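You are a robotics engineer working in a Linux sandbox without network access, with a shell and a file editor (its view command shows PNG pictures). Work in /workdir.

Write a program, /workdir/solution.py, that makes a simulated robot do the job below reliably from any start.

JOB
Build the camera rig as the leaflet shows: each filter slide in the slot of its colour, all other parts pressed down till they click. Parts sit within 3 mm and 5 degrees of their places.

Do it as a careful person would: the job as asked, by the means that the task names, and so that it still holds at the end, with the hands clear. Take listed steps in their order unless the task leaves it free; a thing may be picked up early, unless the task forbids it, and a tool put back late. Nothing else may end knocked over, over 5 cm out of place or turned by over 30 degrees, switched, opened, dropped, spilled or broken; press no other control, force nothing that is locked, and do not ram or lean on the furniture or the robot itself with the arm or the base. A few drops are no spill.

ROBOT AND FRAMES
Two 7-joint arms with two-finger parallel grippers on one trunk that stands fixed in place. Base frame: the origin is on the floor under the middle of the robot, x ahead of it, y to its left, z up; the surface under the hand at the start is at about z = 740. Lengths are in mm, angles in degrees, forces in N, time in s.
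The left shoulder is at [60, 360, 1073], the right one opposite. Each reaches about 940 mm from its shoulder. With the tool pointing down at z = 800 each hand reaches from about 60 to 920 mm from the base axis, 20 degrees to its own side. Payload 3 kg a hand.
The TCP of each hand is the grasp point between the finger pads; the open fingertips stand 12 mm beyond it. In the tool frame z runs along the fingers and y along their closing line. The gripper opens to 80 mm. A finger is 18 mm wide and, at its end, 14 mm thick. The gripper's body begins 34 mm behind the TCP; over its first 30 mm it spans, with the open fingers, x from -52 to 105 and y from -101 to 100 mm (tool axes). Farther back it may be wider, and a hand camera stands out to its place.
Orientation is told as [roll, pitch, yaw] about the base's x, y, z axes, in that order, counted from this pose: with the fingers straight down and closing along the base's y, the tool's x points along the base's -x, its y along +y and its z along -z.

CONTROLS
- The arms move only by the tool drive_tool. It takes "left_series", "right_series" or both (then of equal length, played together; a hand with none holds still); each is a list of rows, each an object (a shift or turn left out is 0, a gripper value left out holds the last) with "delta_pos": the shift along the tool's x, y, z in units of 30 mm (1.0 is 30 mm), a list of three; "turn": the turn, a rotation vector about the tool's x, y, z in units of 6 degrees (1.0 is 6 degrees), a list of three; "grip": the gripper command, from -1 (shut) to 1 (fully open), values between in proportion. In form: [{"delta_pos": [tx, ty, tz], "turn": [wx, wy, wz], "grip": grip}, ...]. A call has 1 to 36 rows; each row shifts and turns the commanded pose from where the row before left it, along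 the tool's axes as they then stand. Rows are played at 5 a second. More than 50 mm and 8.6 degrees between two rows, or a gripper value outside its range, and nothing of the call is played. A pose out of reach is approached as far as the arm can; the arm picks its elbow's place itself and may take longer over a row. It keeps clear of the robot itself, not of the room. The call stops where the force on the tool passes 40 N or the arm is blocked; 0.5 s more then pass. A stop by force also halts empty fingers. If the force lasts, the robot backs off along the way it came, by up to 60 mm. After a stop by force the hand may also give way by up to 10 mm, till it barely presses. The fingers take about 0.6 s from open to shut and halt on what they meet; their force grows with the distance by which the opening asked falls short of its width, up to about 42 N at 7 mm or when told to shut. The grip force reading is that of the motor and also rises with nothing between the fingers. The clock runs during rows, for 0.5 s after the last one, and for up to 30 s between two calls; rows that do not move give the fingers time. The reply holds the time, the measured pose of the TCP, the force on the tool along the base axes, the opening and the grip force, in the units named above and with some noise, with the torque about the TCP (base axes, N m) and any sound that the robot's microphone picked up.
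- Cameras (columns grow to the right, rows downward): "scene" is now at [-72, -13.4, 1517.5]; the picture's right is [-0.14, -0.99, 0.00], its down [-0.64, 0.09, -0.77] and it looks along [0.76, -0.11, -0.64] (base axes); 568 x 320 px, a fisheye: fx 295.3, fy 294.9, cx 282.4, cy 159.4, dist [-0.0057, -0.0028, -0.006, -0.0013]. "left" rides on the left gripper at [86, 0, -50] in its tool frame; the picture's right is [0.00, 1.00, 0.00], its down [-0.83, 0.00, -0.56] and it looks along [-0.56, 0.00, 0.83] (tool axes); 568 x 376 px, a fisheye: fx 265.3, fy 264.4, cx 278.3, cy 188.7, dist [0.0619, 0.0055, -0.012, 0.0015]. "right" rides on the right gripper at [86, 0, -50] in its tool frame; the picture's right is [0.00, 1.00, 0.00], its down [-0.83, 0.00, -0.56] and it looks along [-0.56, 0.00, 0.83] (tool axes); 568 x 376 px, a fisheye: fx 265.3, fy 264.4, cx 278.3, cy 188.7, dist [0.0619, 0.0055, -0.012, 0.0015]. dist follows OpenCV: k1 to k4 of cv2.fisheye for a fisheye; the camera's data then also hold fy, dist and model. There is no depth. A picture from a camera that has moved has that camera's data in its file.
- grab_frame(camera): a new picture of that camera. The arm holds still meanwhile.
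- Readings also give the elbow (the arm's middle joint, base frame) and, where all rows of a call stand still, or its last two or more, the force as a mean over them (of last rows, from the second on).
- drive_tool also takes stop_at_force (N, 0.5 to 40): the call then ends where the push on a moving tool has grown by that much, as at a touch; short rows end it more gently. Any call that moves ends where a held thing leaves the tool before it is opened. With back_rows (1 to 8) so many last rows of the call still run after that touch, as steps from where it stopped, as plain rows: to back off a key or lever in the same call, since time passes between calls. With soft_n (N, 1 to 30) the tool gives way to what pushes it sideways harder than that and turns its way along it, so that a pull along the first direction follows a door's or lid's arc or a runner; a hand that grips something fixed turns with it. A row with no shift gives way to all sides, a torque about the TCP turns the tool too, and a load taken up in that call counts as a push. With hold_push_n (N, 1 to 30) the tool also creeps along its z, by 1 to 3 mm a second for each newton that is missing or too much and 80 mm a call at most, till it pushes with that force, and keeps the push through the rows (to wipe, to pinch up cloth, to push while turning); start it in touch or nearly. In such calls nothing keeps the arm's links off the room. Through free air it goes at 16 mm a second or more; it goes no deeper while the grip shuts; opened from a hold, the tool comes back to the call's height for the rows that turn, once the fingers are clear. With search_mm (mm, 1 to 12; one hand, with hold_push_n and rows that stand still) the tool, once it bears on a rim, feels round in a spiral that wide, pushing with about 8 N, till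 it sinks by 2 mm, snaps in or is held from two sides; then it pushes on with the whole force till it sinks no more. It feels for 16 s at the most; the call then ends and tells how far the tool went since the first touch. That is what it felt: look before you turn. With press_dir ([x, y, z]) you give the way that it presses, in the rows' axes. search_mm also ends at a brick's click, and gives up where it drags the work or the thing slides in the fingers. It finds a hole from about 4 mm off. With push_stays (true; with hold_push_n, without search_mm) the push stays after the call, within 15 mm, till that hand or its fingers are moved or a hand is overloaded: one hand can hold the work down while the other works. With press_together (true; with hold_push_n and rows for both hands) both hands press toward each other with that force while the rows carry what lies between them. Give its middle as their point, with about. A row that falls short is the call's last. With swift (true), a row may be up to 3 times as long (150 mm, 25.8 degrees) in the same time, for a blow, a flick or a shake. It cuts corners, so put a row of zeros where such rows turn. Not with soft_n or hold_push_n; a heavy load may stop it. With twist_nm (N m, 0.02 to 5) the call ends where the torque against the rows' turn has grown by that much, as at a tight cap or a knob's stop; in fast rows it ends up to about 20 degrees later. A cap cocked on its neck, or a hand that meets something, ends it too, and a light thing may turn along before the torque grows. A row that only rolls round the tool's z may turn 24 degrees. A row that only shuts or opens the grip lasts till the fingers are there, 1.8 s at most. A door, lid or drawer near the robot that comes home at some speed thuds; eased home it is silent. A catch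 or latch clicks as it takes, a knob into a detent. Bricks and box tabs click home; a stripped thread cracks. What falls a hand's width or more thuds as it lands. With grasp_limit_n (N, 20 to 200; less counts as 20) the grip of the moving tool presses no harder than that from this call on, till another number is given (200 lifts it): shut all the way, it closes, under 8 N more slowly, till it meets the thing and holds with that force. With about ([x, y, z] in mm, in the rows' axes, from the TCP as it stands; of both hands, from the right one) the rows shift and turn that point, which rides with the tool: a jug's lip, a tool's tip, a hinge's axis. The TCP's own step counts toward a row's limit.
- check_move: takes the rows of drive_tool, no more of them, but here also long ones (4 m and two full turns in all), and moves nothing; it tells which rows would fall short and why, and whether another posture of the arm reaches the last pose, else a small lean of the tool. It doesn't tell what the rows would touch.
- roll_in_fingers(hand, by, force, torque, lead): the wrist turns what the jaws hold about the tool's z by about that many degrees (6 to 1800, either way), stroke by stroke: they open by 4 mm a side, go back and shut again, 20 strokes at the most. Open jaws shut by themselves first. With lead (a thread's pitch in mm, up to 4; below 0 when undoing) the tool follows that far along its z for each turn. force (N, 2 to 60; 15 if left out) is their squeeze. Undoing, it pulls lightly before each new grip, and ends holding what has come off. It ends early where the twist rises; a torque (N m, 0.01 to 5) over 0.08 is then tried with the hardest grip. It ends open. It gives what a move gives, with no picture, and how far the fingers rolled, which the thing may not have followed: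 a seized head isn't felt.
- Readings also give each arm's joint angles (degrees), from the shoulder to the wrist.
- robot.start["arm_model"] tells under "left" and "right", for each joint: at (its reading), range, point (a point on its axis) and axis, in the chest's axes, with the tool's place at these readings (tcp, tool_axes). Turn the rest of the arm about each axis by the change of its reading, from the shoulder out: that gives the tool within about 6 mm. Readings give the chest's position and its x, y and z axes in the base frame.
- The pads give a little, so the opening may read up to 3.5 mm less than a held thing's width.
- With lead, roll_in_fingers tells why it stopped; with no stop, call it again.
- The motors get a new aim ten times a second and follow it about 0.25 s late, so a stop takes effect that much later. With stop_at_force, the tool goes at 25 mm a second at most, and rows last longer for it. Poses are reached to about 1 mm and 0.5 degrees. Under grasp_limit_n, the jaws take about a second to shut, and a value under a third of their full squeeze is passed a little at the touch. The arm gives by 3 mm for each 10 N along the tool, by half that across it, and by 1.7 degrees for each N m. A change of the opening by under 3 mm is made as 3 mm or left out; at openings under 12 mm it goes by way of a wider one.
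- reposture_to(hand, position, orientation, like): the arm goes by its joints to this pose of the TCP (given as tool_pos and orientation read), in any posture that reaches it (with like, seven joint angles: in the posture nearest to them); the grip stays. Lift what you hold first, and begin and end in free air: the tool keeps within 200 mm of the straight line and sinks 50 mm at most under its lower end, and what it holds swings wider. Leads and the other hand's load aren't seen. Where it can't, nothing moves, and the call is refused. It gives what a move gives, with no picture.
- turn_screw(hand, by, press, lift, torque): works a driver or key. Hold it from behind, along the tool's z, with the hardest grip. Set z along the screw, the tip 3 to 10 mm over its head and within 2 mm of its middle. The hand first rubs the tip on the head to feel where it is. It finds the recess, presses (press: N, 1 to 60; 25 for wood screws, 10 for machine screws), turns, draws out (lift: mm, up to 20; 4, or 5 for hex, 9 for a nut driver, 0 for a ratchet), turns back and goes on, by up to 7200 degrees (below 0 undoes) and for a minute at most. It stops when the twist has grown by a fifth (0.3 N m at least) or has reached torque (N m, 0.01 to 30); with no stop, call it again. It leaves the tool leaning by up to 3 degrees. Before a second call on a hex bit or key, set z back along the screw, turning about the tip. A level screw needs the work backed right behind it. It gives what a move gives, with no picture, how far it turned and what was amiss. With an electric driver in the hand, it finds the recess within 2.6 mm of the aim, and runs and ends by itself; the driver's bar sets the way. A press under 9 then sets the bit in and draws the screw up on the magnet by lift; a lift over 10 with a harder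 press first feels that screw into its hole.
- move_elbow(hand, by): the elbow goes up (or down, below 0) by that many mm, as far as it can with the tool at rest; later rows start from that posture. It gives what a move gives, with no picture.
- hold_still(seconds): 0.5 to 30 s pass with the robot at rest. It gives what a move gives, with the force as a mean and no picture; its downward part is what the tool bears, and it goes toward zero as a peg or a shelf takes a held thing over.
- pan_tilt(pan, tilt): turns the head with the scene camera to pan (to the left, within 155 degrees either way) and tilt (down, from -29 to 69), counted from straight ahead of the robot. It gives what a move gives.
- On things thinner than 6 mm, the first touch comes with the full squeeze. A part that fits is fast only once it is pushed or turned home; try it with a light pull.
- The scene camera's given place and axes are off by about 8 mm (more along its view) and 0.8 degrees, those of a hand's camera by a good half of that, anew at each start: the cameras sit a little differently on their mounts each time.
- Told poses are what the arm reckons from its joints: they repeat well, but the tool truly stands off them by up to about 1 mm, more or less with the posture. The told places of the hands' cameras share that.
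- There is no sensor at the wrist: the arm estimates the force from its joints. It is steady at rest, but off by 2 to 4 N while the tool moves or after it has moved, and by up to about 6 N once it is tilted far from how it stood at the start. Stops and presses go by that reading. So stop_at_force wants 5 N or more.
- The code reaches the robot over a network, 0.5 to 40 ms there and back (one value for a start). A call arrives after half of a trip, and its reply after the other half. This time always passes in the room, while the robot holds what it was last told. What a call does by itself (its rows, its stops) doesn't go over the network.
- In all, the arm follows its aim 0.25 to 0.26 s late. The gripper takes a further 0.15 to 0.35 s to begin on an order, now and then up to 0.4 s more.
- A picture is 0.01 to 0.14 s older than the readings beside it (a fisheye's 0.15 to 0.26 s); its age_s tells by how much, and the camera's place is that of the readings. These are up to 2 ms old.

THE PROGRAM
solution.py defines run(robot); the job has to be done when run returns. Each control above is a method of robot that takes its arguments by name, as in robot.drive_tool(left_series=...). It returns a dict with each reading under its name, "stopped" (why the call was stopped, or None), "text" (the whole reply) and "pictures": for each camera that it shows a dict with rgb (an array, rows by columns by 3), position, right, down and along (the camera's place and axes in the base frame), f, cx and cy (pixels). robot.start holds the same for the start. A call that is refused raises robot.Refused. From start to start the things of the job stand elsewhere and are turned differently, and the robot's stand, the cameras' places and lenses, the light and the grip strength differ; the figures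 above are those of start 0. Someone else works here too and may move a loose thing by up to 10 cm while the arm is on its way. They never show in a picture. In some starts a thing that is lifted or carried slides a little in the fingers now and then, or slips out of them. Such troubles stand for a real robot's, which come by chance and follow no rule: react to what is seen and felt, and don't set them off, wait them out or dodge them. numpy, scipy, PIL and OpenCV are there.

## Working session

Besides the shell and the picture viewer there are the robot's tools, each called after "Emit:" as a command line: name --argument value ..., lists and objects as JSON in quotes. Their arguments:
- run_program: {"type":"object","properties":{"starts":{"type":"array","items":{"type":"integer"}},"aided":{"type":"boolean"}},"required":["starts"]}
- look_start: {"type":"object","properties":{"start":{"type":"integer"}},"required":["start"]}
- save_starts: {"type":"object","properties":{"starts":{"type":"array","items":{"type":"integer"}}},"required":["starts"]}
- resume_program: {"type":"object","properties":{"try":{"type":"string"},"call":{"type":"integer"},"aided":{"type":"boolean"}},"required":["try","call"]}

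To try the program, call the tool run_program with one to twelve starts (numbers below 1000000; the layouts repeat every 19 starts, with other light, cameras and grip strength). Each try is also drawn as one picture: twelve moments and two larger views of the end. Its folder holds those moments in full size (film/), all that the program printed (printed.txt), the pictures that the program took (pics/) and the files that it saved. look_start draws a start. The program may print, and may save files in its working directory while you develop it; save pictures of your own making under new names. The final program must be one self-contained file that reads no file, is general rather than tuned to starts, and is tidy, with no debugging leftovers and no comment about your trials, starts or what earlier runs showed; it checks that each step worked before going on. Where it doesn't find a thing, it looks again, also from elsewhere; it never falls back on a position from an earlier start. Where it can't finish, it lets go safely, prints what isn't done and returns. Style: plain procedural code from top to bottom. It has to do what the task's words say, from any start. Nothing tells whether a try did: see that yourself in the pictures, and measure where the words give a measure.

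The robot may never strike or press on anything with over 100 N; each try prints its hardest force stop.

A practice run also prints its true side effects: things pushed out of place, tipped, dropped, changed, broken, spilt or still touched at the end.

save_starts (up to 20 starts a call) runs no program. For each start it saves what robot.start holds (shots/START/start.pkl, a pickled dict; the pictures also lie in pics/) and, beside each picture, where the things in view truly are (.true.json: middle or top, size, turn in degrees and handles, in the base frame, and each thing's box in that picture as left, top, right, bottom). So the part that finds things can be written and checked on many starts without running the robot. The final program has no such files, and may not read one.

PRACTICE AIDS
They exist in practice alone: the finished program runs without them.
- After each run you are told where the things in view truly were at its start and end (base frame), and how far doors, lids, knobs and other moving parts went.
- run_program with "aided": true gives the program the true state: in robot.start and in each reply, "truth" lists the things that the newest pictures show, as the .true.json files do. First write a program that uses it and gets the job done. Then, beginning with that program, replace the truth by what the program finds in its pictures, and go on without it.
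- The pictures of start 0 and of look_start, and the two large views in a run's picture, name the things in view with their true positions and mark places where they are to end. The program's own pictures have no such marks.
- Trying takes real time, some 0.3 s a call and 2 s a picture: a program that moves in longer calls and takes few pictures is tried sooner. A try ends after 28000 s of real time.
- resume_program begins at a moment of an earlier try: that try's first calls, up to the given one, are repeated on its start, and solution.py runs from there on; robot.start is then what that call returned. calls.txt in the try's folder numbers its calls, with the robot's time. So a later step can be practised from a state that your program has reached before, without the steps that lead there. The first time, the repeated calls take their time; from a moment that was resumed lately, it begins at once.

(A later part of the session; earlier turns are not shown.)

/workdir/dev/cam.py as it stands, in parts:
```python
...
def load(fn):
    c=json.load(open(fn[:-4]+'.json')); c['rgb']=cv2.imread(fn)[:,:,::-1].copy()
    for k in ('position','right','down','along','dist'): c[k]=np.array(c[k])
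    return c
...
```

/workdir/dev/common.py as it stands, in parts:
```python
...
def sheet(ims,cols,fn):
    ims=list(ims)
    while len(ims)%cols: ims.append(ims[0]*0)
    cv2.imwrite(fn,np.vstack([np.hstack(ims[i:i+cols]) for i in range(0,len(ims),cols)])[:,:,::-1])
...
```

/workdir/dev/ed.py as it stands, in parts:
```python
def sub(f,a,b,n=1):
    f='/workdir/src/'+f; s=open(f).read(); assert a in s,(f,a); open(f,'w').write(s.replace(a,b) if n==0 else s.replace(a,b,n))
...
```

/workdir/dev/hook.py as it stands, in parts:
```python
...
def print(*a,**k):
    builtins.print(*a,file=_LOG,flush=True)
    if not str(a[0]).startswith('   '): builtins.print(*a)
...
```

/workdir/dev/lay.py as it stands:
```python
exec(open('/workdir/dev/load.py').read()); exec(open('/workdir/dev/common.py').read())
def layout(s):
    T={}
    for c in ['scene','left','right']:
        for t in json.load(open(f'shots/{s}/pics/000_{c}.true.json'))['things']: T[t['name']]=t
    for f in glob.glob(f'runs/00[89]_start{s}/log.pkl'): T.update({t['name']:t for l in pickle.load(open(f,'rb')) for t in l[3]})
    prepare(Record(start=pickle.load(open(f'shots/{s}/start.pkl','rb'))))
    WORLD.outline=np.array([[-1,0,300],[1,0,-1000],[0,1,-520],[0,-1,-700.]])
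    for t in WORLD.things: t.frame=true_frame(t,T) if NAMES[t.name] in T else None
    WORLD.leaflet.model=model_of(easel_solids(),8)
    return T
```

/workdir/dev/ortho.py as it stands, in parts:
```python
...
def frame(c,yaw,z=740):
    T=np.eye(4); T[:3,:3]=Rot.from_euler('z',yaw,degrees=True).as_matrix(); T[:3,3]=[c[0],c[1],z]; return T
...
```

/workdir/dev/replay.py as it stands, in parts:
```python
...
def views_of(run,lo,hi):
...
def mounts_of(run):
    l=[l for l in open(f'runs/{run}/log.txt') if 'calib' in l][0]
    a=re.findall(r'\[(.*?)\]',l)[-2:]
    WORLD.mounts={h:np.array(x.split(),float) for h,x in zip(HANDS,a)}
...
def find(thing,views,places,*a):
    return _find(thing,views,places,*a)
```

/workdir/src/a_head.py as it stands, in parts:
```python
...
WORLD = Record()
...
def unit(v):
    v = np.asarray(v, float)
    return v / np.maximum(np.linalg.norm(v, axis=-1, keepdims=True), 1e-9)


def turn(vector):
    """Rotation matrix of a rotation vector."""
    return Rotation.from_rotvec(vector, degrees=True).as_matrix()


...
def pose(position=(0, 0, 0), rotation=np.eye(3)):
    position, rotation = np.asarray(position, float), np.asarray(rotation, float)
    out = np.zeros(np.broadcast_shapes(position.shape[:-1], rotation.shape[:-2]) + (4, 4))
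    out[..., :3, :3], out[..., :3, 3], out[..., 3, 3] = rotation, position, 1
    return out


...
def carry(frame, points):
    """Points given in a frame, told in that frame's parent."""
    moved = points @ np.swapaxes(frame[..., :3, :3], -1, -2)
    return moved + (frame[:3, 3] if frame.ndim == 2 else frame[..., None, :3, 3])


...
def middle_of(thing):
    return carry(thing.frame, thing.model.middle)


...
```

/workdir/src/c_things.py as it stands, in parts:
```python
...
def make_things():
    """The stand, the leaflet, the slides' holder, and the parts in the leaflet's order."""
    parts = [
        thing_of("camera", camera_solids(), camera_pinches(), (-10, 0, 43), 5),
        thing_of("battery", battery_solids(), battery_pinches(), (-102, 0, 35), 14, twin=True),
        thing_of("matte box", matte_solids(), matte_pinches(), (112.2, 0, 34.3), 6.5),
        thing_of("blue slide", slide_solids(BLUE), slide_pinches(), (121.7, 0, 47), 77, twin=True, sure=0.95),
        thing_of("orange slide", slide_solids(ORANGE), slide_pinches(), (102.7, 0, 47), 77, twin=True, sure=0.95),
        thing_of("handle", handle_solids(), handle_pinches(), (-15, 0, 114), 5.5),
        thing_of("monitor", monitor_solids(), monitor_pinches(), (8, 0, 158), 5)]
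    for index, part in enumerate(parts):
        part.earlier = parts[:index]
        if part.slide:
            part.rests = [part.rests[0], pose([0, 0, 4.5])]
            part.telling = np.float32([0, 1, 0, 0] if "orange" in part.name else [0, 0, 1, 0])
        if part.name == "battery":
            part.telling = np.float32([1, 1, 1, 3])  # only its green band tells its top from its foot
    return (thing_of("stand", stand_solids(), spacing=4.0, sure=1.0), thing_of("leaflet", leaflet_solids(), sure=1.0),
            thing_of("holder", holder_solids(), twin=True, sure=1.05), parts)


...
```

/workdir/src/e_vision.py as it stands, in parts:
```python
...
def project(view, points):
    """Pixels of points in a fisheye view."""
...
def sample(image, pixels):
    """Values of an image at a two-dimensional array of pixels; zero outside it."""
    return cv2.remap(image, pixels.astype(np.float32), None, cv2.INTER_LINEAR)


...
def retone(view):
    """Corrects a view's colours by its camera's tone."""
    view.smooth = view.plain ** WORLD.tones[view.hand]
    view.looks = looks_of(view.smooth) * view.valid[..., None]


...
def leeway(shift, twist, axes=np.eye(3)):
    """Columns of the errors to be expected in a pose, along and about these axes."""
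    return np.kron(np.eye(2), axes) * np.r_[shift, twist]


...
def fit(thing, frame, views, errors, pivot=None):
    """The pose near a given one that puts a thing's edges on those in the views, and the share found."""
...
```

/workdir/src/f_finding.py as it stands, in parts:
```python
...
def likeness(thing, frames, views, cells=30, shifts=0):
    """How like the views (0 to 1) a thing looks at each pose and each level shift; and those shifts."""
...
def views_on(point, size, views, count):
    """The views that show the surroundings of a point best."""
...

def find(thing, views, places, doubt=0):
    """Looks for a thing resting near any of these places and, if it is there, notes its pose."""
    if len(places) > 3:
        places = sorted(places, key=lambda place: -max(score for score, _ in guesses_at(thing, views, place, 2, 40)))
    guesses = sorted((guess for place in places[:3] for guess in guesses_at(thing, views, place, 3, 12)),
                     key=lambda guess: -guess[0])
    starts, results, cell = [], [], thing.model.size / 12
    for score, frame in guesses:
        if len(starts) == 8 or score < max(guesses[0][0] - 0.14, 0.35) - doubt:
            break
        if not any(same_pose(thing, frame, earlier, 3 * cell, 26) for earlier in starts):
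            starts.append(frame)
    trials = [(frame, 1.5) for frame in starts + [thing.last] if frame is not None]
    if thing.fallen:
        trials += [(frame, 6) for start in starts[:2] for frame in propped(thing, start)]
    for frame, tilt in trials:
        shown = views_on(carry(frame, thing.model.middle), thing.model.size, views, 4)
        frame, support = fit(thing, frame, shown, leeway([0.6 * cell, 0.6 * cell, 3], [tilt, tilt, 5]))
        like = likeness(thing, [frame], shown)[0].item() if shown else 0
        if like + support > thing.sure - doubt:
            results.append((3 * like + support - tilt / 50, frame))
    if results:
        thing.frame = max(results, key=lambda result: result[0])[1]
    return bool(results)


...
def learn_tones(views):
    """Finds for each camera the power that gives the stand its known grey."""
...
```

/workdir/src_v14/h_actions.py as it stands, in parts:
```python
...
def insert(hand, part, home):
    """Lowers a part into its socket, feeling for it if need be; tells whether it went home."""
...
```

```bash
cd /workdir && sed -n '/#160 t257/,/#330/p' runs/022_start57/log.txt | cut -c1-200 | head -130
```

```text
   #160 t257 >> set_in battery
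   #164 REFUSED it found no way there; nothing moved left [-20.6   7.1  69.9 121.6 -31.   39.3  13.5] -> [-45.1   5.1 111.  126.9 -61.6  61.2 -24.2] other [-58.9 -38.9  35.5 140.8  22.5  73.6 -36.4]
   #174 track lr stand 0.47/0.48 W193+524 d [ 0.9  0.4 -0.1] [-0.  -0.1 -0.1] err [1.8 0.1 0.5] tilt 0
   #174 track lr battery 0.55/0.55 W29+59 d [ 1.  -0.  -0.2] [ 0.2 -2.1  0. ] err [1.  0.3 0.8] tilt 1
   calib stand err [1.5 0.1 0.5] tilt 0 battery err [1.1 0.3 0.8] tilt 1 [-0.2 -0.3  0.3  0.  -0.   0. ] [ 0.3  0.1 -0.1 -0.   0.   0. ]
   #177 track lr stand 0.41/0.41 W239+497 d [ 0.1 -0.3  0.2] [-0.   0.   0.1] err [ 1.6 -0.2  0.6] tilt 0
   #177 track lr battery 0.35/0.45/0.07/0.19/0.17/0.25/0.19/0.18 W26+58 d [ 2.3 -2.7 -7.3] [-0.8 -0.1  0.4] err [ 2.9 -2.8 -7.2] tilt 1
   calib stand err [ 1.5 -0.   0.6] tilt 0 battery err [ 2.6 -2.9 -7.4] tilt 1 [-0.2 -0.4  0.1  0.1 -0.   0. ] [ 0.3  0.1 -0.1  0.   0.   0. ]
   #179 t288 left drive_tool {}  pos [446.2  -0.6 855.7] F [-0.5 -2.   0.1] T [  8. -20.  -2.] w 52.0 g 35 | 
   #180 t289 left drive_tool {}  pos [446.4  -0.6 854.5] F [-1.3 -1.9  0.8] T [ 10. -17.   3.] w 52.0 g 35 | 
   #181 t290 left drive_tool {}  pos [446.5  -0.6 852. ] F [-0.8 -0.1  0.9] T [ -6. -10.  -4.] w 52.0 g 35 | 
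   #182 t291 left drive_tool {}  pos [445.8  -1.1 849.8] F [ 0.2 -0.6  2.5] T [-3.  5.  0.] w 52.0 g 35 | 
   #183 t292 left drive_tool {}  pos [446.2  -0.7 848.4] F [-1.1 -2.3  1.7] T [ 5. -3. 20.] w 52.0 g 35 | 
   #184 t293 left drive_tool {}  pos [446.3  -0.7 846. ] F [-1.8 -0.7  2.8] T [-10.   0.  13.] w 52.0 g 35 | 
   #185 t294 left drive_tool {}  pos [446.1  -1.  845.6] F [-0.8 -2.1  4.1] T [ 12. -28.  16.] w 52.0 g 35 | 
   #186 t296 left drive_tool {}  pos [446.3  -1.3 845.3] F [-2.9  0.1 10.1] T [ 23. -34.   3.] w 52.0 g 35 | 
   #187 t297 left drive_tool {}  pos [446.   -1.1 845.3] F [-1.3 -1.6 12.4] T [ 15. -50.   5.] w 52.0 g 35 | 
   #188 t298 left drive_tool {}  pos [445.9  -1.3 845.1] F [-1.   0.9 21.8] T [ 10. -35.  -2.] w 52.0 g 35 | 
   #189 t299 left drive_tool {}  pos [445.8  -1.4 845. ] F [-1.   0.9 24.4] T [ 13. -36.   0.] w 52.0 g 35 | 
   #190 t300 left drive_tool {}  pos [445.8  -1.6 844.8] F [-0.5 -0.4 30.7] T [ 19. -29.   9.] w 52.0 g 35 | 
   #191 t301 left drive_tool {}  pos [445.5  -1.7 844.7] F [-0.8  0.6 37.5] T [ 27. -19.   9.] w 52.0 g 35 | 
   #192 t302 left drive_tool {}  pos [445.5  -1.2 845.4] F [-0.3 -0.8 -0.3] T [-10. -33.  -3.] w 52.0 g 35 | 
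   press battery False height 6.7
   #195 track lr stand 0.43/0.43 W262+496 d [ 0.1 -0.2  0.1] [-0.1 -0.  -0.1] err [ 1.5 -0.2  0.7] tilt 0
   #195 track lr battery 0.30/0.37/0.15/0.18/0.20/0.33/0.22/0.09 W33+65 d [ 2.1 -2.1 -6.9] [-0.3 -2.7 -0.2] err [  5.2  -4.9 -14.4] tilt 2
   calib stand err [ 1.4 -0.1  0.7] tilt 0 battery err [  5.3  -5.  -14.4] tilt 2 [-0.2 -0.2  0.1  0.  -0.   0. ] [ 0.3  0.1 -0.1  0.   0.   0. ]
   #197 t307 left drive_tool {}  pos [445.7   1.3 863. ] F [-2.1 -1.1 -0.8] T [ 11. -35.  -4.] w 52.0 g 35 | 
   #198 t308 left drive_tool {}  pos [444.9   1.7 861.2] F [-1.  -2.1 -0.7] T [ 20. -25.  11.] w 52.0 g 35 | 
   #199 t309 left drive_tool {}  pos [445.2   1.4 858.8] F [-1.6 -1.   1.2] T [16. -9. -9.] w 52.0 g 35 | 
   #200 t311 left drive_tool {}  pos [445.5   1.5 857.5] F [-1.8 -2.5  1.4] T [25.  0. 10.] w 52.0 g 35 | 
   #201 t312 left drive_tool {}  pos [445.7   1.7 854.9] F [-0.8 -0.6  0.7] T [ 7. -1. -1.] w 52.0 g 35 | 
   #202 t313 left drive_tool {}  pos [445.2   2.1 852.9] F [-0.1 -0.8  0.8] T [10. -7.  0.] w 52.0 g 35 | 
   #203 t314 left drive_tool {}  pos [445.6   2.2 851.2] F [-0.8 -0.7  2.3] T [ 5. 16.  3.] w 52.0 g 35 | 
   #204 t315 left drive_tool {}  pos [446.1   2.2 849. ] F [ 0.6 -0.7  1.3] T [ 1. 12. 10.] w 52.0 g 36 | 
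   #205 t316 left drive_tool {}  pos [445.4   1.8 847.1] F [-0.9 -0.6 -1.5] T [ 12. -30.   2.] w 52.0 g 35 | 
   #206 t317 left drive_tool {}  pos [445.4   1.7 845.9] F [-1.4 -2.   2.8] T [ 34. -67.  15.] w 52.0 g 35 | 
   #207 t318 left drive_tool {}  pos [445.4   1.4 845.8] F [-1.4  0.1  7.1] T [ 43. -45.   8.] w 52.0 g 35 | 
   #208 t320 left drive_tool {}  pos [445.2   1.3 845.7] F [-1.7 -0.6 13. ] T [ 46. -52.   8.] w 52.0 g 35 | 
   #209 t321 left drive_tool {}  pos [445.2   1.3 845.7] F [-2.1  0.9 19.5] T [ 46. -47.   9.] w 52.0 g 35 | 
   #210 t322 left drive_tool {}  pos [445.2   1.2 845.6] F [-2.3  2.3 25.9] T [ 46. -41.   9.] w 52.0 g 35 | 
   #211 t323 left drive_tool {}  pos [445.1   1.2 845.6] F [-2.4  0.2 31.6] T [ 49. -43.  18.] w 52.0 g 36 | 
   #212 t324 left drive_tool {}  pos [445.    1.2 845.6] F [-2.7  1.4 37.9] T [ 47. -39.  16.] w 52.0 g 35 | 
   #213 t325 left drive_tool {}  pos [444.    1.9 846.3] F [-0.9 -3.8  2.6] T [ 31. -18.  10.] w 52.0 g 35 | 
   #214 t326 left drive_tool {}  pos [444.7   2.2 849.3] F [-3.2 -0.7 -0.8] T [ 15. -24.  -3.] w 52.0 g 35 | 
   press battery False height 3.3
   #217 track lr stand 0.42/0.43 W270+498 d [ 0.3 -0.1 -0. ] [-0.  -0.1 -0.1] err [ 1.7 -0.2  0.6] tilt 0
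   #217 track lr battery 0.28/0.29/0.04/0.17/0.18/0.28/0.21/0.08 W33+67 d [-0.4  0.2  0.5] [ 0.  -0.1  0.1] err [  4.1  -4.7 -14. ] tilt 4
   calib stand err [ 1.5 -0.1  0.6] tilt 0 battery err [  4.2  -4.7 -13.7] tilt 4 [-0.1 -0.2 -0.1  0.  -0.   0. ] [ 0.2  0.1 -0.1  0.   0.   0. ]
   #219 t331 left drive_tool {}  pos [446.7   1.4 862.2] F [-0.9 -2.6 -1.2] T [  4. -18.  27.] w 52.0 g 35 | 
   #220 t333 left drive_tool {}  pos [446.9   1.  859.6] F [-0.9 -2.2 -0.4] T [  7. -12.  28.] w 52.0 g 35 | 
   #221 t334 left drive_tool {}  pos [447.    1.  858.3] F [-1.8 -1.7  0.9] T [-5. -4. 19.] w 52.0 g 35 | 
   #222 t335 left drive_tool {}  pos [447.    0.7 855.6] F [ 0.2 -2.6 -0.4] T [-2. -4. 32.] w 52.0 g 35 | 
   #223 t336 left drive_tool {}  pos [447.1   0.9 854.2] F [-3.  -0.5  0.7] T [-6. -6. 17.] w 52.0 g 35 | 
   #224 t337 left drive_tool {}  pos [446.4   1.1 851.5] F [-1.6 -1.7  0.4] T [12.  2. 29.] w 52.0 g 35 | 
   #225 t338 left drive_tool {}  pos [446.5   1.4 849.9] F [-1.3 -1.3  0.1] T [ 0.  1. 23.] w 52.0 g 35 | 
   #226 t339 left drive_tool {}  pos [446.8   1.1 847.2] F [-1.8 -2.1  0.5] T [ 5.  4. 29.] w 52.0 g 35 | 
   #227 t340 left drive_tool {}  pos [447.1   1.2 846.1] F [-0.5 -1.5  3. ] T [ 8. 22. 19.] w 52.0 g 35 | 
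   #228 t342 left drive_tool {}  pos [446.8   1.  845.8] F [0.4 0.6 8.6] T [18. 19. 23.] w 52.0 g 35 | 
   #229 t343 left drive_tool {}  pos [446.3   0.9 845.8] F [-0.9 -2.  14.9] T [31. 14. 27.] w 52.0 g 35 | 
   #230 t344 left drive_tool {}  pos [446.3   0.9 845.7] F [-1.9 -0.7 19.4] T [36. -4. 26.] w 52.0 g 34 | 
   #231 t345 left drive_tool {}  pos [446.3   0.8 845.7] F [-2.3  0.8 26.1] T [36.  1. 25.] w 52.0 g 35 | 
   #232 t346 left drive_tool {}  pos [446.2   0.9 845.7] F [-1.7 -1.  31.8] T [35.  3. 32.] w 52.0 g 35 | 
   #233 t347 left drive_tool {}  pos [446.2   0.9 845.7] F [-1.8  0.1 38.1] T [34.  8. 32.] w 52.0 g 35 | 
   #234 t348 left drive_tool {}  pos [446.7   1.  846. ] F [ 0.3 -0.7  4.6] T [ 12. -14.   8.] w 52.0 g 35 | 
   #235 t350 left drive_tool {}  pos [446.    0.8 849.1] F [-2.3  0.1 -1.9] T [-15. -20.   6.] w 52.0 g 35 | 
   press battery False height 4.0
   #238 track lr stand 0.44/0.44 W270+497 d [0.1 0.  0. ] [-0. -0.  0.] err [ 1.6 -0.1  0.6] tilt 0
   #238 track lr battery 0.27/0.32/0.04/0.17/0.14/0.29/0.17/0.14 W34+71 d [  2.4  -2.8 -10.7] [ 0.7 -1.2 -0.1] err [  6.   -7.6 -23.7] tilt 4
   calib stand err [ 1.5 -0.   0.5] tilt 0 battery err [  6.1  -7.6 -23.9] tilt 4 [-0.1 -0.2 -0.   0.  -0.   0. ] [ 0.2  0.1 -0.1  0.   0.   0. ]
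   #240 t355 left drive_tool {}  pos [442.4   4.9 872.6] F [-1.7 -1.3 -0.4] T [-15.  -7.   3.] w 52.0 g 35 | 
   #241 t356 left drive_tool {}  pos [442.7   4.8 870.7] F [-0.2 -2.8  0.3] T [-6.  4. 21.] w 52.0 g 35 | 
   #242 t357 left drive_tool {}  pos [442.6   5.  868.3] F [-0.4 -3.7  0.9] T [-11.  12.  25.] w 52.0 g 35 | 
   #243 t358 left drive_tool {}  pos [442.5   4.4 866.7] F [-0.3 -2.9 -0.1] T [-1. -6. 23.] w 52.0 g 34 | 
   #244 t359 left drive_tool {}  pos [442.7   4.2 864.8] F [-2.2 -3.7  0.3] T [  5. -17.  37.] w 52.0 g 35 | 
   #245 t360 left drive_tool {}  pos [442.3   4.5 862.6] F [-0.4 -0.3 -0.5] T [-2. -1.  2.] w 52.0 g 34 | 
   #246 t361 left drive_tool {}  pos [442.4   4.3 860.6] F [-2.3 -1.8  1.4] T [ 0. 10. 14.] w 52.0 g 35 | 
   #247 t362 left drive_tool {}  pos [442.3   4.3 858.3] F [ 1.7 -0.8  0.4] T [-6. 19.  2.] w 52.0 g 35 | 
   #248 t364 left drive_tool {}  pos [442.3   4.4 857. ] F [-1.6 -1.3 -0.5] T [ -2. -15.  11.] w 52.0 g 34 | 
   #249 t365 left drive_tool {}  pos [441.5   4.7 854.6] F [-2.8 -1.5  0.1] T [ -5. -28.  14.] w 52.0 g 35 | 
   #250 t366 left drive_tool {}  pos [442.    4.5 852.5] F [-1.7 -1.3  0.2] T [ -1. -19.  11.] w 52.0 g 35 | 
   #251 t367 left drive_tool {}  pos [442.2   4.7 850.3] F [-1.1 -2.9  1.2] T [ 7. -8. 21.] w 52.0 g 35 | 
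   #252 t368 left drive_tool {}  pos [442.3   4.8 850.4] F [-1.2 -3.   1.1] T [ 8. -8. 22.] w 52.0 g 35 | 
   press battery False height -5.6
   #255 track lr stand 0.43/0.43 W283+497 d [ 0.1 -0.1  0. ] [-0. -0. -0.] err [ 1.6 -0.2  0.6] tilt 0
   #255 track lr battery 0.21/0.25/0.04/0.11/0.18/0.27/0.10/0.08 W35+89 d [0. 0. 0.] [0. 0. 0.] err [  5.9  -8.1 -24.7] tilt 5
   #255 track lr battery 0.23/0.25/0.05/0.18/0.18/0.27/0.10/0.05 W35+89 d [0. 0. 0.] [0. 0. 0.] err [  5.9  -8.1 -24.7] tilt 5
the battery cannot be made out in the fingers; trying again
   #256 t374 >> put_down battery
   route battery 118 cost 2.1 left [ 0.  0. 56.] o74 c1.0 -> left [ 0.  0. 56.] o74 c1.0 tilt 0
   #263 t390 left drive_tool {}  pos [552.3 270.8 858.8] F [ 0.5  0.9 -1.6] T [ -6. -10.   6.] w 52.0 g 35 | 
   #264 t391 left drive_tool {}  pos [552.1 270.9 856.8] F [-1.2  2.4 -1.4] T [-21. -20.  -5.] w 52.0 g 35 | 
   #265 t392 left drive_tool {}  pos [552.1 271.3 854.3] F [-0.5  1.  -1.9] T [ -9. -28.   4.] w 52.0 g 35 | 
   #266 t394 left drive_tool {}  pos [552.3 271.5 853.1] F [ 0.   2.  -2.4] T [-21. -28.   6.] w 52.0 g 35 | 
   #267 t395 left drive_tool {}  pos [551.9 270.3 850.6] F [ 0.9  1.2 -3.1] T [ -9. -11.  14.] w 52.0 g 35 | 
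   #268 t396 left drive_tool {}  pos [552.2 270.4 849.1] F [ 0.4  1.6 -1.5] T [-23.  -9.   9.] w 52.0 g 35 | 
   #269 t397 left drive_tool {}  pos [552.1 270.9 846.7] F [-0.6  1.6 -1.7] T [-20. -12.   2.] w 52.0 g 35 | 
   #270 t398 left drive_tool {}  pos [552.  271.2 845.2] F [ 0.7  1.8 -2.4] T [-14.  -5.  13.] w 52.0 g 35 | 
   #271 t399 left drive_tool {}  pos [552.1 271.2 843. ] F [ 0.6  2.1 -1.2] T [-27.  -3.   9.] w 52.0 g 35 | 
   #272 t400 left drive_tool {}  pos [552.3 271.  840.7] F [ 0.5  1.8 -1.3] T [-19.  -8.   5.] w 52.0 g 35 | 
   #273 t401 left drive_tool {}  pos [552.3 271.1 839.3] F [ 0.4  2.4 -0.9] T [-21. -12.  10.] w 52.0 g 35 | 
   #274 t403 left drive_tool {}  pos [552.1 270.6 836.8] F [ 0.   2.  -1.7] T [-17. -16.   6.] w 52.0 g 35 | 
   #275 t404 left drive_tool {}  pos [552.  270.4 835.3] F [ 0.8  1.3 -0.9] T [-23. -19.  13.] w 52.0 g 35 | 
   #276 t405 left drive_tool {}  pos [552.1 270.9 833.2] F [-1.   1.9 -1.4] T [-19. -28.   7.] w 52.0 g 35 | 
   #277 t406 left drive_tool {}  pos [551.9 271.  831.8] F [-0.3 -0.3 -1.6] T [ -1. -18.   9.] w 52.0 g 34 | 
   #278 t407 left drive_tool {}  pos [552.4 271.5 829.4] F [-0.6  0.9 -3.8] T [  5. -17.   1.] w 52.0 g 35 | 
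   #279 t408 left drive_tool {}  pos [551.9 271.  827. ] F [ 1.1  1.8 -2.4] T [-5.  8. 10.] w 52.0 g 35 | 
   #280 t409 left drive_tool {}  pos [551.7 271.3 825.7] F [ 0.5  0.8 -2. ] T [-4.  4.  4.] w 52.0 g 35 | 
   #281 t411 left drive_tool {}  pos [551.5 270.8 823.6] F [ 1.3  4.7 -2.2] T [-32.   6.  17.] w 52.0 g 35 | 
   #282 t412 left drive_tool {}  pos [551.6 270.9 821.7] F [ 0.7  1.9 -0.1] T [-29.   0.  27.] w 52.0 g 35 | 
   #283 t413 left drive_tool {}  pos [551.6 271.3 820.2] F [ 2.2  0.9 -2.5] T [-5. 10. 34.] w 52.0 g 36 | 
   #284 t414 left drive_tool {}  pos [551.5 270.6 817.8] F [ 1.2  2.4 -1.6] T [-20.  16.   9.] w 52.0 g 35 | 
   #285 t416 left drive_tool {} grip pos [551.5 270.6 817.8] F [2.2 1.2 0.7] T [-19.  24.  17.] w 73.8 g 0 | 
   #287 t418 >> locate battery
   #294 POSTURE [ -9.5   2.3  19.3 142.9  -6.8  29.1  21.6] [-19.2   2.5  29.  142.9  -7.5  29.3  22. ]
   #295 POSTURE [ -6.6   2.3  18.1 142.9 -17.1  29.2  62.6] [-21.3   2.6  32.7 142.8 -18.1  29.4  63. ]
   #297 find battery True 1.48/1.48/1.45 1 places [550.2 269.3 774.5] err [ 0.2 -0.7 -0.5] tilt 0
   route battery 59 cost 7.7 left [ 0. 12. 14.] o58 c1.1 -> right [ 0.  0. 56.] o74 c1.0 tilt 0
   #297 t430 >> pick_up battery
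   #299 t436 left drive_tool {} grip pos [538.  269.6 885.1] F [ 1.6  0.  -0.3] T [ -7. -10.  -6.] w 57.8 g 0 | 
   #301 track l battery 0.68/0.70 W112 d [ 0.8  0.5 -0.2] [-0.   0.1 -0.1] err [ 1.  -0.2 -0.7] tilt 0
   #303 track l battery 0.60/0.61 W127 d [-0.  -0.5  0.2] [-0. -0. -0.] err [ 0.9 -0.6 -0.5] tilt 0
   #304 t441 left drive_tool {'stop_at_force': 10}  pos [540.1 270.  795.5] F [ 1.2  2.2 -1.4] T [-23.  15.  -2.] w 57.8 g 0 | 
   #305 t443 left drive_tool {} grip pos [539.7 270.1 795.1] F [-0.1  2.2 -0.7] T [-25.  -4.  -3.] w 36.0 g 35 | 
   #308 track l battery 0.58/0.58 W76 d [0.1 0.5 0.4] [-0.  0.  0.] err [ 0.8 -0.4  0. ] tilt 0
   route battery 1 cost 6.7 left [ 0. 11. 15.] o58 c0.0 -> right [ 0.  0. 56.] o74 c1.0 tilt 0
   #308 t446 >> hand_over battery
   #314 track l battery 0.57/0.57 W72 d [ 0.1  0.4 -0.1] [ 0.8 -0.1 -0.9] err [0.8 0.4 1.1] tilt 89
   #317 t462 right drive_tool {} grip pos [467.   49.9 964.1] F [-0.8 -1.1  0. ] T [ 10.   4. -10.] w 74.1 g 0 | 
   #319 track r battery 0.70/0.78 W19 d [ 0.5  1.  -0.4] [ 0.8 -0.3  1.2] err [1.3 1.3 0.6] tilt 89
   #321 track r battery 0.88/0.89 W53 d [-1.2 -1.4  0.2] [-0.1 -0.   0.3] err [ 0.  -1.   0.9] tilt 89
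```

View /workdir/runs/022_start57/sheet1.jpg

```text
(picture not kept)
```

```bash
cd /workdir && cat dev/replay.py; ls runs/022_start57/pics | sed -n '1,6p'; ls runs/022_start57/pics | grep -E "^(29[0-9]|30[0-9])"; cat dev/common.py | sed -n 1,15p
```

```text
exec(open('/workdir/dev/lay.py').read())
import re
def views_of(run,lo,hi):
    out=[]
    ns=[int(l.split()[0]) for l in open(f'runs/{run}/calls.txt') if 'grab_frame' in l]
    fs=sorted([f for f in glob.glob(f'runs/{run}/pics/*.json') if '/000_' not in f and 'true' not in f],key=lambda f:int(os.path.basename(f).split('_')[0]))
    for n,f in zip(ns,fs):
        hand=os.path.basename(f)[:-5].split('_')[1]
        if not lo<=n<=hi: continue
        p=json.load(open(f)); p['rgb']=cv2.imread(f[:-4]+'png')[:,:,::-1]
        st=dict(WORLD.state)
        R=Rotation.from_matrix(np.array([p['right'],p['down'],p['along']]).T@np.array([[0,1,0],[-.829,0,-.559],[-.559,0,.829]])).as_matrix()
        for h in HANDS:
            tool=pose(np.array(p['position'])-R@LENS,R) if h==hand else pose([430,SHOULDERS[h][1]*1.3,1120],DOWNWARD)
            st[h+'_tool_pos']=tool[:3,3]; st[h+'_orientation']=Rotation.from_matrix(tool[:3,:3]@DOWNWARD).as_euler('xyz',degrees=True); st[h+'_grip_width']=80
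            if h!=hand:
                j=postures(h,tool); st[h+'_joint angles']=j[strain(h,j).argmin()]
        WORLD.state=st
        v=view_of(p,hand); v.n=n; out.append(v)
    return out
def mounts_of(run):
    l=[l for l in open(f'runs/{run}/log.txt') if 'calib' in l][0]
    a=re.findall(r'\[(.*?)\]',l)[-2:]
    WORLD.mounts={h:np.array(x.split(),float) for h,x in zip(HANDS,a)}
_find=find
def find(thing,views,places,*a):
    return _find(thing,views,places,*a)
000_left.json
000_left.png
000_right.json
000_right.png
000_scene.json
000_scene.png
NAMES={'stand':'camera table stand','camera':'box camera','battery':'block battery','matte box':'matte box','blue slide':'blue filter slide','orange slide':'orange filter slide','handle':'carrying handle','monitor':'field monitor','holder':'slotted holder','leaflet':'leaflet'}
def overlay(v,things,s=2):
    im=(255*np.clip(v.smooth*0.85,0,1)**0.7*(0.6+0.4*v.valid[...,None])).astype(np.uint8)
    im=cv2.resize(im,None,fx=s,fy=s,interpolation=cv2.INTER_CUBIC)
    for t in things:
        if t.frame is None: continue
        e=visible_edges(t.model,t.frame,v,others(t))
        if not len(e.pixels): continue
        _,q=nearest_peak(*edge_peaks(v,e,4),np.zeros(len(e.pixels)),1)
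        for p,g in zip(e.pixels,q): cv2.circle(im,tuple(np.round(((p+.5)*s-.5)*16).astype(int)),10,(0,255,0) if g>0.4 else (255,0,0),-1,cv2.LINE_AA,4)
    return im[::-1,::-1]
def sheet(ims,cols,fn):
    ims=list(ims)
    while len(ims)%cols: ims.append(ims[0]*0)
    cv2.imwrite(fn,np.vstack([np.hstack(ims[i:i+cols]) for i in range(0,len(ims),cols)])[:,:,::-1])
```

```bash
cd /workdir && cat > /tmp/t9.py <<'E'
exec(open('/workdir/dev/replay.py').read())
layout(0); run='022_start57'; mounts_of(run)
for t in WORLD.parts: t.frame=None
V=views_of(run,288,297)
S=views_of(run,33,58); learn_tones(S); print(WORLD.tones)
for v in V: retone(v)
p=WORLD.parts[1]
ims=[]
find(p,V,[np.array([550,269,775.])]); print(p.frame.round(2))
f0=p.frame
for ax in (0*X,X,Y,Z):
    f=f0@pose(p.model.middle,turn(ax*180))@pose(-p.model.middle)
    f,sup=fit(p,f,V,leeway([2,2,3],[1.5,1.5,5])); print(ax,f[2,2].round(),likeness(p,[f],V)[0],sup)
for v in V:
    c=project(v,middle_of(p)).astype(int); 
    crop=lambda im: cv2.resize(cv2.getRectSubPix(im,(160,160),tuple(map(float,c))),None,fx=3,fy=3)[::-1,::-1]
    ims+=[crop((255*np.clip(v.smooth*0.85,0,1)**0.7).astype(np.uint8)),crop(np.uint8(np.dstack([v.looks[...,0],v.looks[...,3]/1.4,v.looks[...,2]/1.4])*255))]
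    print(v.looks[...,3][c[1]-60:c[1]+60,c[0]-60:c[0]+60].max())
sheet(ims,4,'/tmp/b.png')
E
export OMP_NUM_THREADS=1 OPENBLAS_NUM_THREADS=1; python3 /tmp/t9.py
```

```text
{'left': 0.9723166578218176, 'right': 1.0144166803023809}
[[ -0.03  -1.     0.   549.18]
 [ -1.     0.03   0.   269.79]
 [ -0.    -0.    -1.   809.83]
 [  0.     0.     0.     1.  ]]
[0. 0. 0.] -1.0 [[0.87]] 0.5660399355628896
[1. 0. 0.] 1.0 [[0.82]] 0.6192888876809628
[0. 1. 0.] 1.0 [[0.82]] 0.6193838179215065
[0. 0. 1.] -1.0 [[0.87]] 0.5652617517586422
0.0
0.5736256
```

View /tmp/b.png

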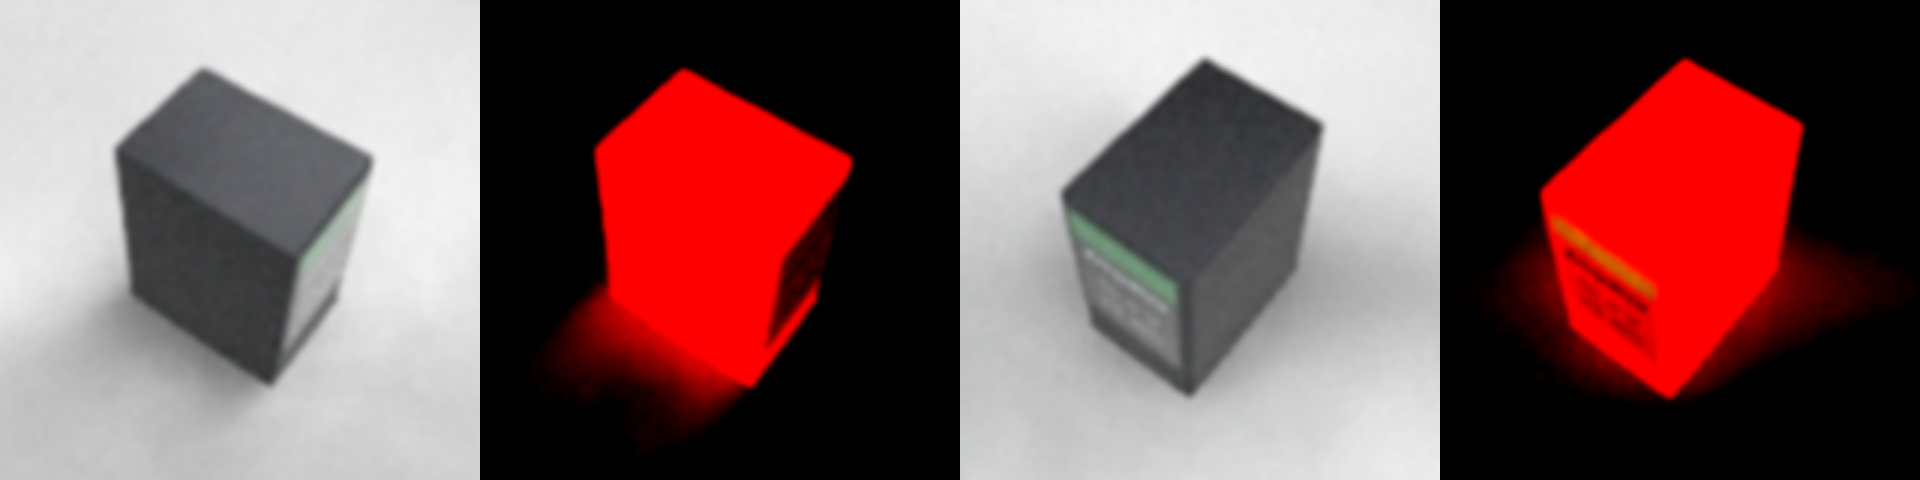

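```bash
cd /workdir && cat > /tmp/e16.py <<'E'
import sys; sys.path.insert(0,'/workdir/dev')
from ed import *
sub('c_things.py','''        if part.name == "battery":
            part.telling = np.float32([1, 1, 1, 3])  # only its green band tells its top from its foot
''','')
sub('f_finding.py','''def find(thing, views''','''def greenness(frame, views):
    """How green the views are where a battery at this pose has its band, which alone tells its top from its foot."""
    total = 0
    for view, side in itertools.product(views, (-1, 1)):
        band = carry(frame, np.array([(x, 26 * side, z) for x in range(-10, 11, 5) for z in (59, 61, 63)]))
        facing = max(unit(view.frame[:3, 3] - band[7]) @ frame[:3, 1] * side, 0)
        total += facing * sample(view.smooth * view.valid[..., None], project(view, band)[None]).mean((0, 1)) @ [-1, 2, -1]
    return total


def find(thing, views''')
sub('f_finding.py','''    if results:
        thing.frame = max(results, key=lambda result: result[0])[1]
    return bool(results)
''','''    if not results:
        return False
    thing.frame = max(results, key=lambda result: result[0])[1]
    if thing.name == "battery":
        shown = views_on(middle_of(thing), thing.model.size, views, 4)
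        ends = thing.frame, thing.frame @ pose(2 * thing.model.middle, turn(180 * X))
        thing.frame = max(ends, key=lambda frame: greenness(frame, shown))
    return True
''')
E
python3 /tmp/e16.py; cat > /tmp/t10.py <<'E'
exec(open('/workdir/dev/replay.py').read())
def rep(p,V,tag):
    print(tag,len(V),'z %.0f'%p.frame[2,2],'%.3f %.3f'%(greenness(p.frame,V),greenness(p.frame@pose(2*p.model.middle,turn(180*X)),V)))
layout(0); run='022_start57'; mounts_of(run)
for t in WORLD.parts: t.frame=None
p=WORLD.parts[1]
for a,b,pl in ((139,148,(689,312)),(288,297,(550,269)),(812,820,(479,-239)),(826,835,(418,-276)),(836,844,(418,-276)),(885,894,(710,109)),(895,902,(710,109))):
    V=views_of(run,a,b); p.frame=None
    if find(p,V,[np.array([*pl,775.])]): rep(p,V,b)
for fn in ('/tmp/fl1.pkl','/tmp/fl2.pkl'):
  for run,s,name,V,mounts in pickle.load(open(fn,'rb')):
    if name!='battery': continue
    layout(s%19); p=WORLD.parts[1]
    for q in p.earlier: q.frame=None
    for v in V: v.plain=v.plain.astype(np.float32); v.valid=v.valid.astype(np.float32); retone(v)
    cell=p.model.size/12
    p.frame,sup=fit(p,p.frame,V,leeway([0.6 * cell, 0.6 * cell, 3], [1.5, 1.5, 5])); rep(p,V,run)
E
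export OMP_NUM_THREADS=1 OPENBLAS_NUM_THREADS=1; python3 /tmp/t10.py
```

```text
148 2 z 0 0.154 -0.002
297 2 z 1 0.133 -0.001
820 2 z -1 0.070 -0.003
835 2 z -1 -0.000 -0.000
844 2 z -1 0.038 -0.001
894 2 z 0 0.759 -0.009
902 2 z 0 0.988 -0.020
017_start21 2 z -0 0.098 -0.001
017_start22 2 z 0 0.182 -0.002
017_start23 2 z 0 0.176 -0.002
017_start24 2 z -0 0.186 -0.001
017_start25 2 z 0 0.155 -0.001
017_start27 2 z 0 0.106 -0.004
017_start28 2 z 0 0.146 -0.001
017_start29 2 z -0 0.137 -0.001
017_start31 2 z 0 0.229 -0.004
017_start32 2 z 0 0.195 -0.003
017_start33 2 z 0 0.134 -0.000
018_start20 2 z -0 0.193 -0.005
018_start26 2 z 0 0.169 -0.000
018_start30 2 z 0 0.171 -0.001
018_start34 2 z 0 0.186 -0.002
018_start35 2 z 0 0.198 -0.002
018_start36 2 z 0 0.212 -0.004
018_start37 2 z -0 0.112 0.001
018_start38 2 z 0 0.191 -0.001
018_start40 2 z -0 0.119 -0.001
018_start44 2 z 0 0.159 -0.000
018_start47 2 z 0 0.151 -0.003
018_start51 2 z -0 0.219 -0.002
```

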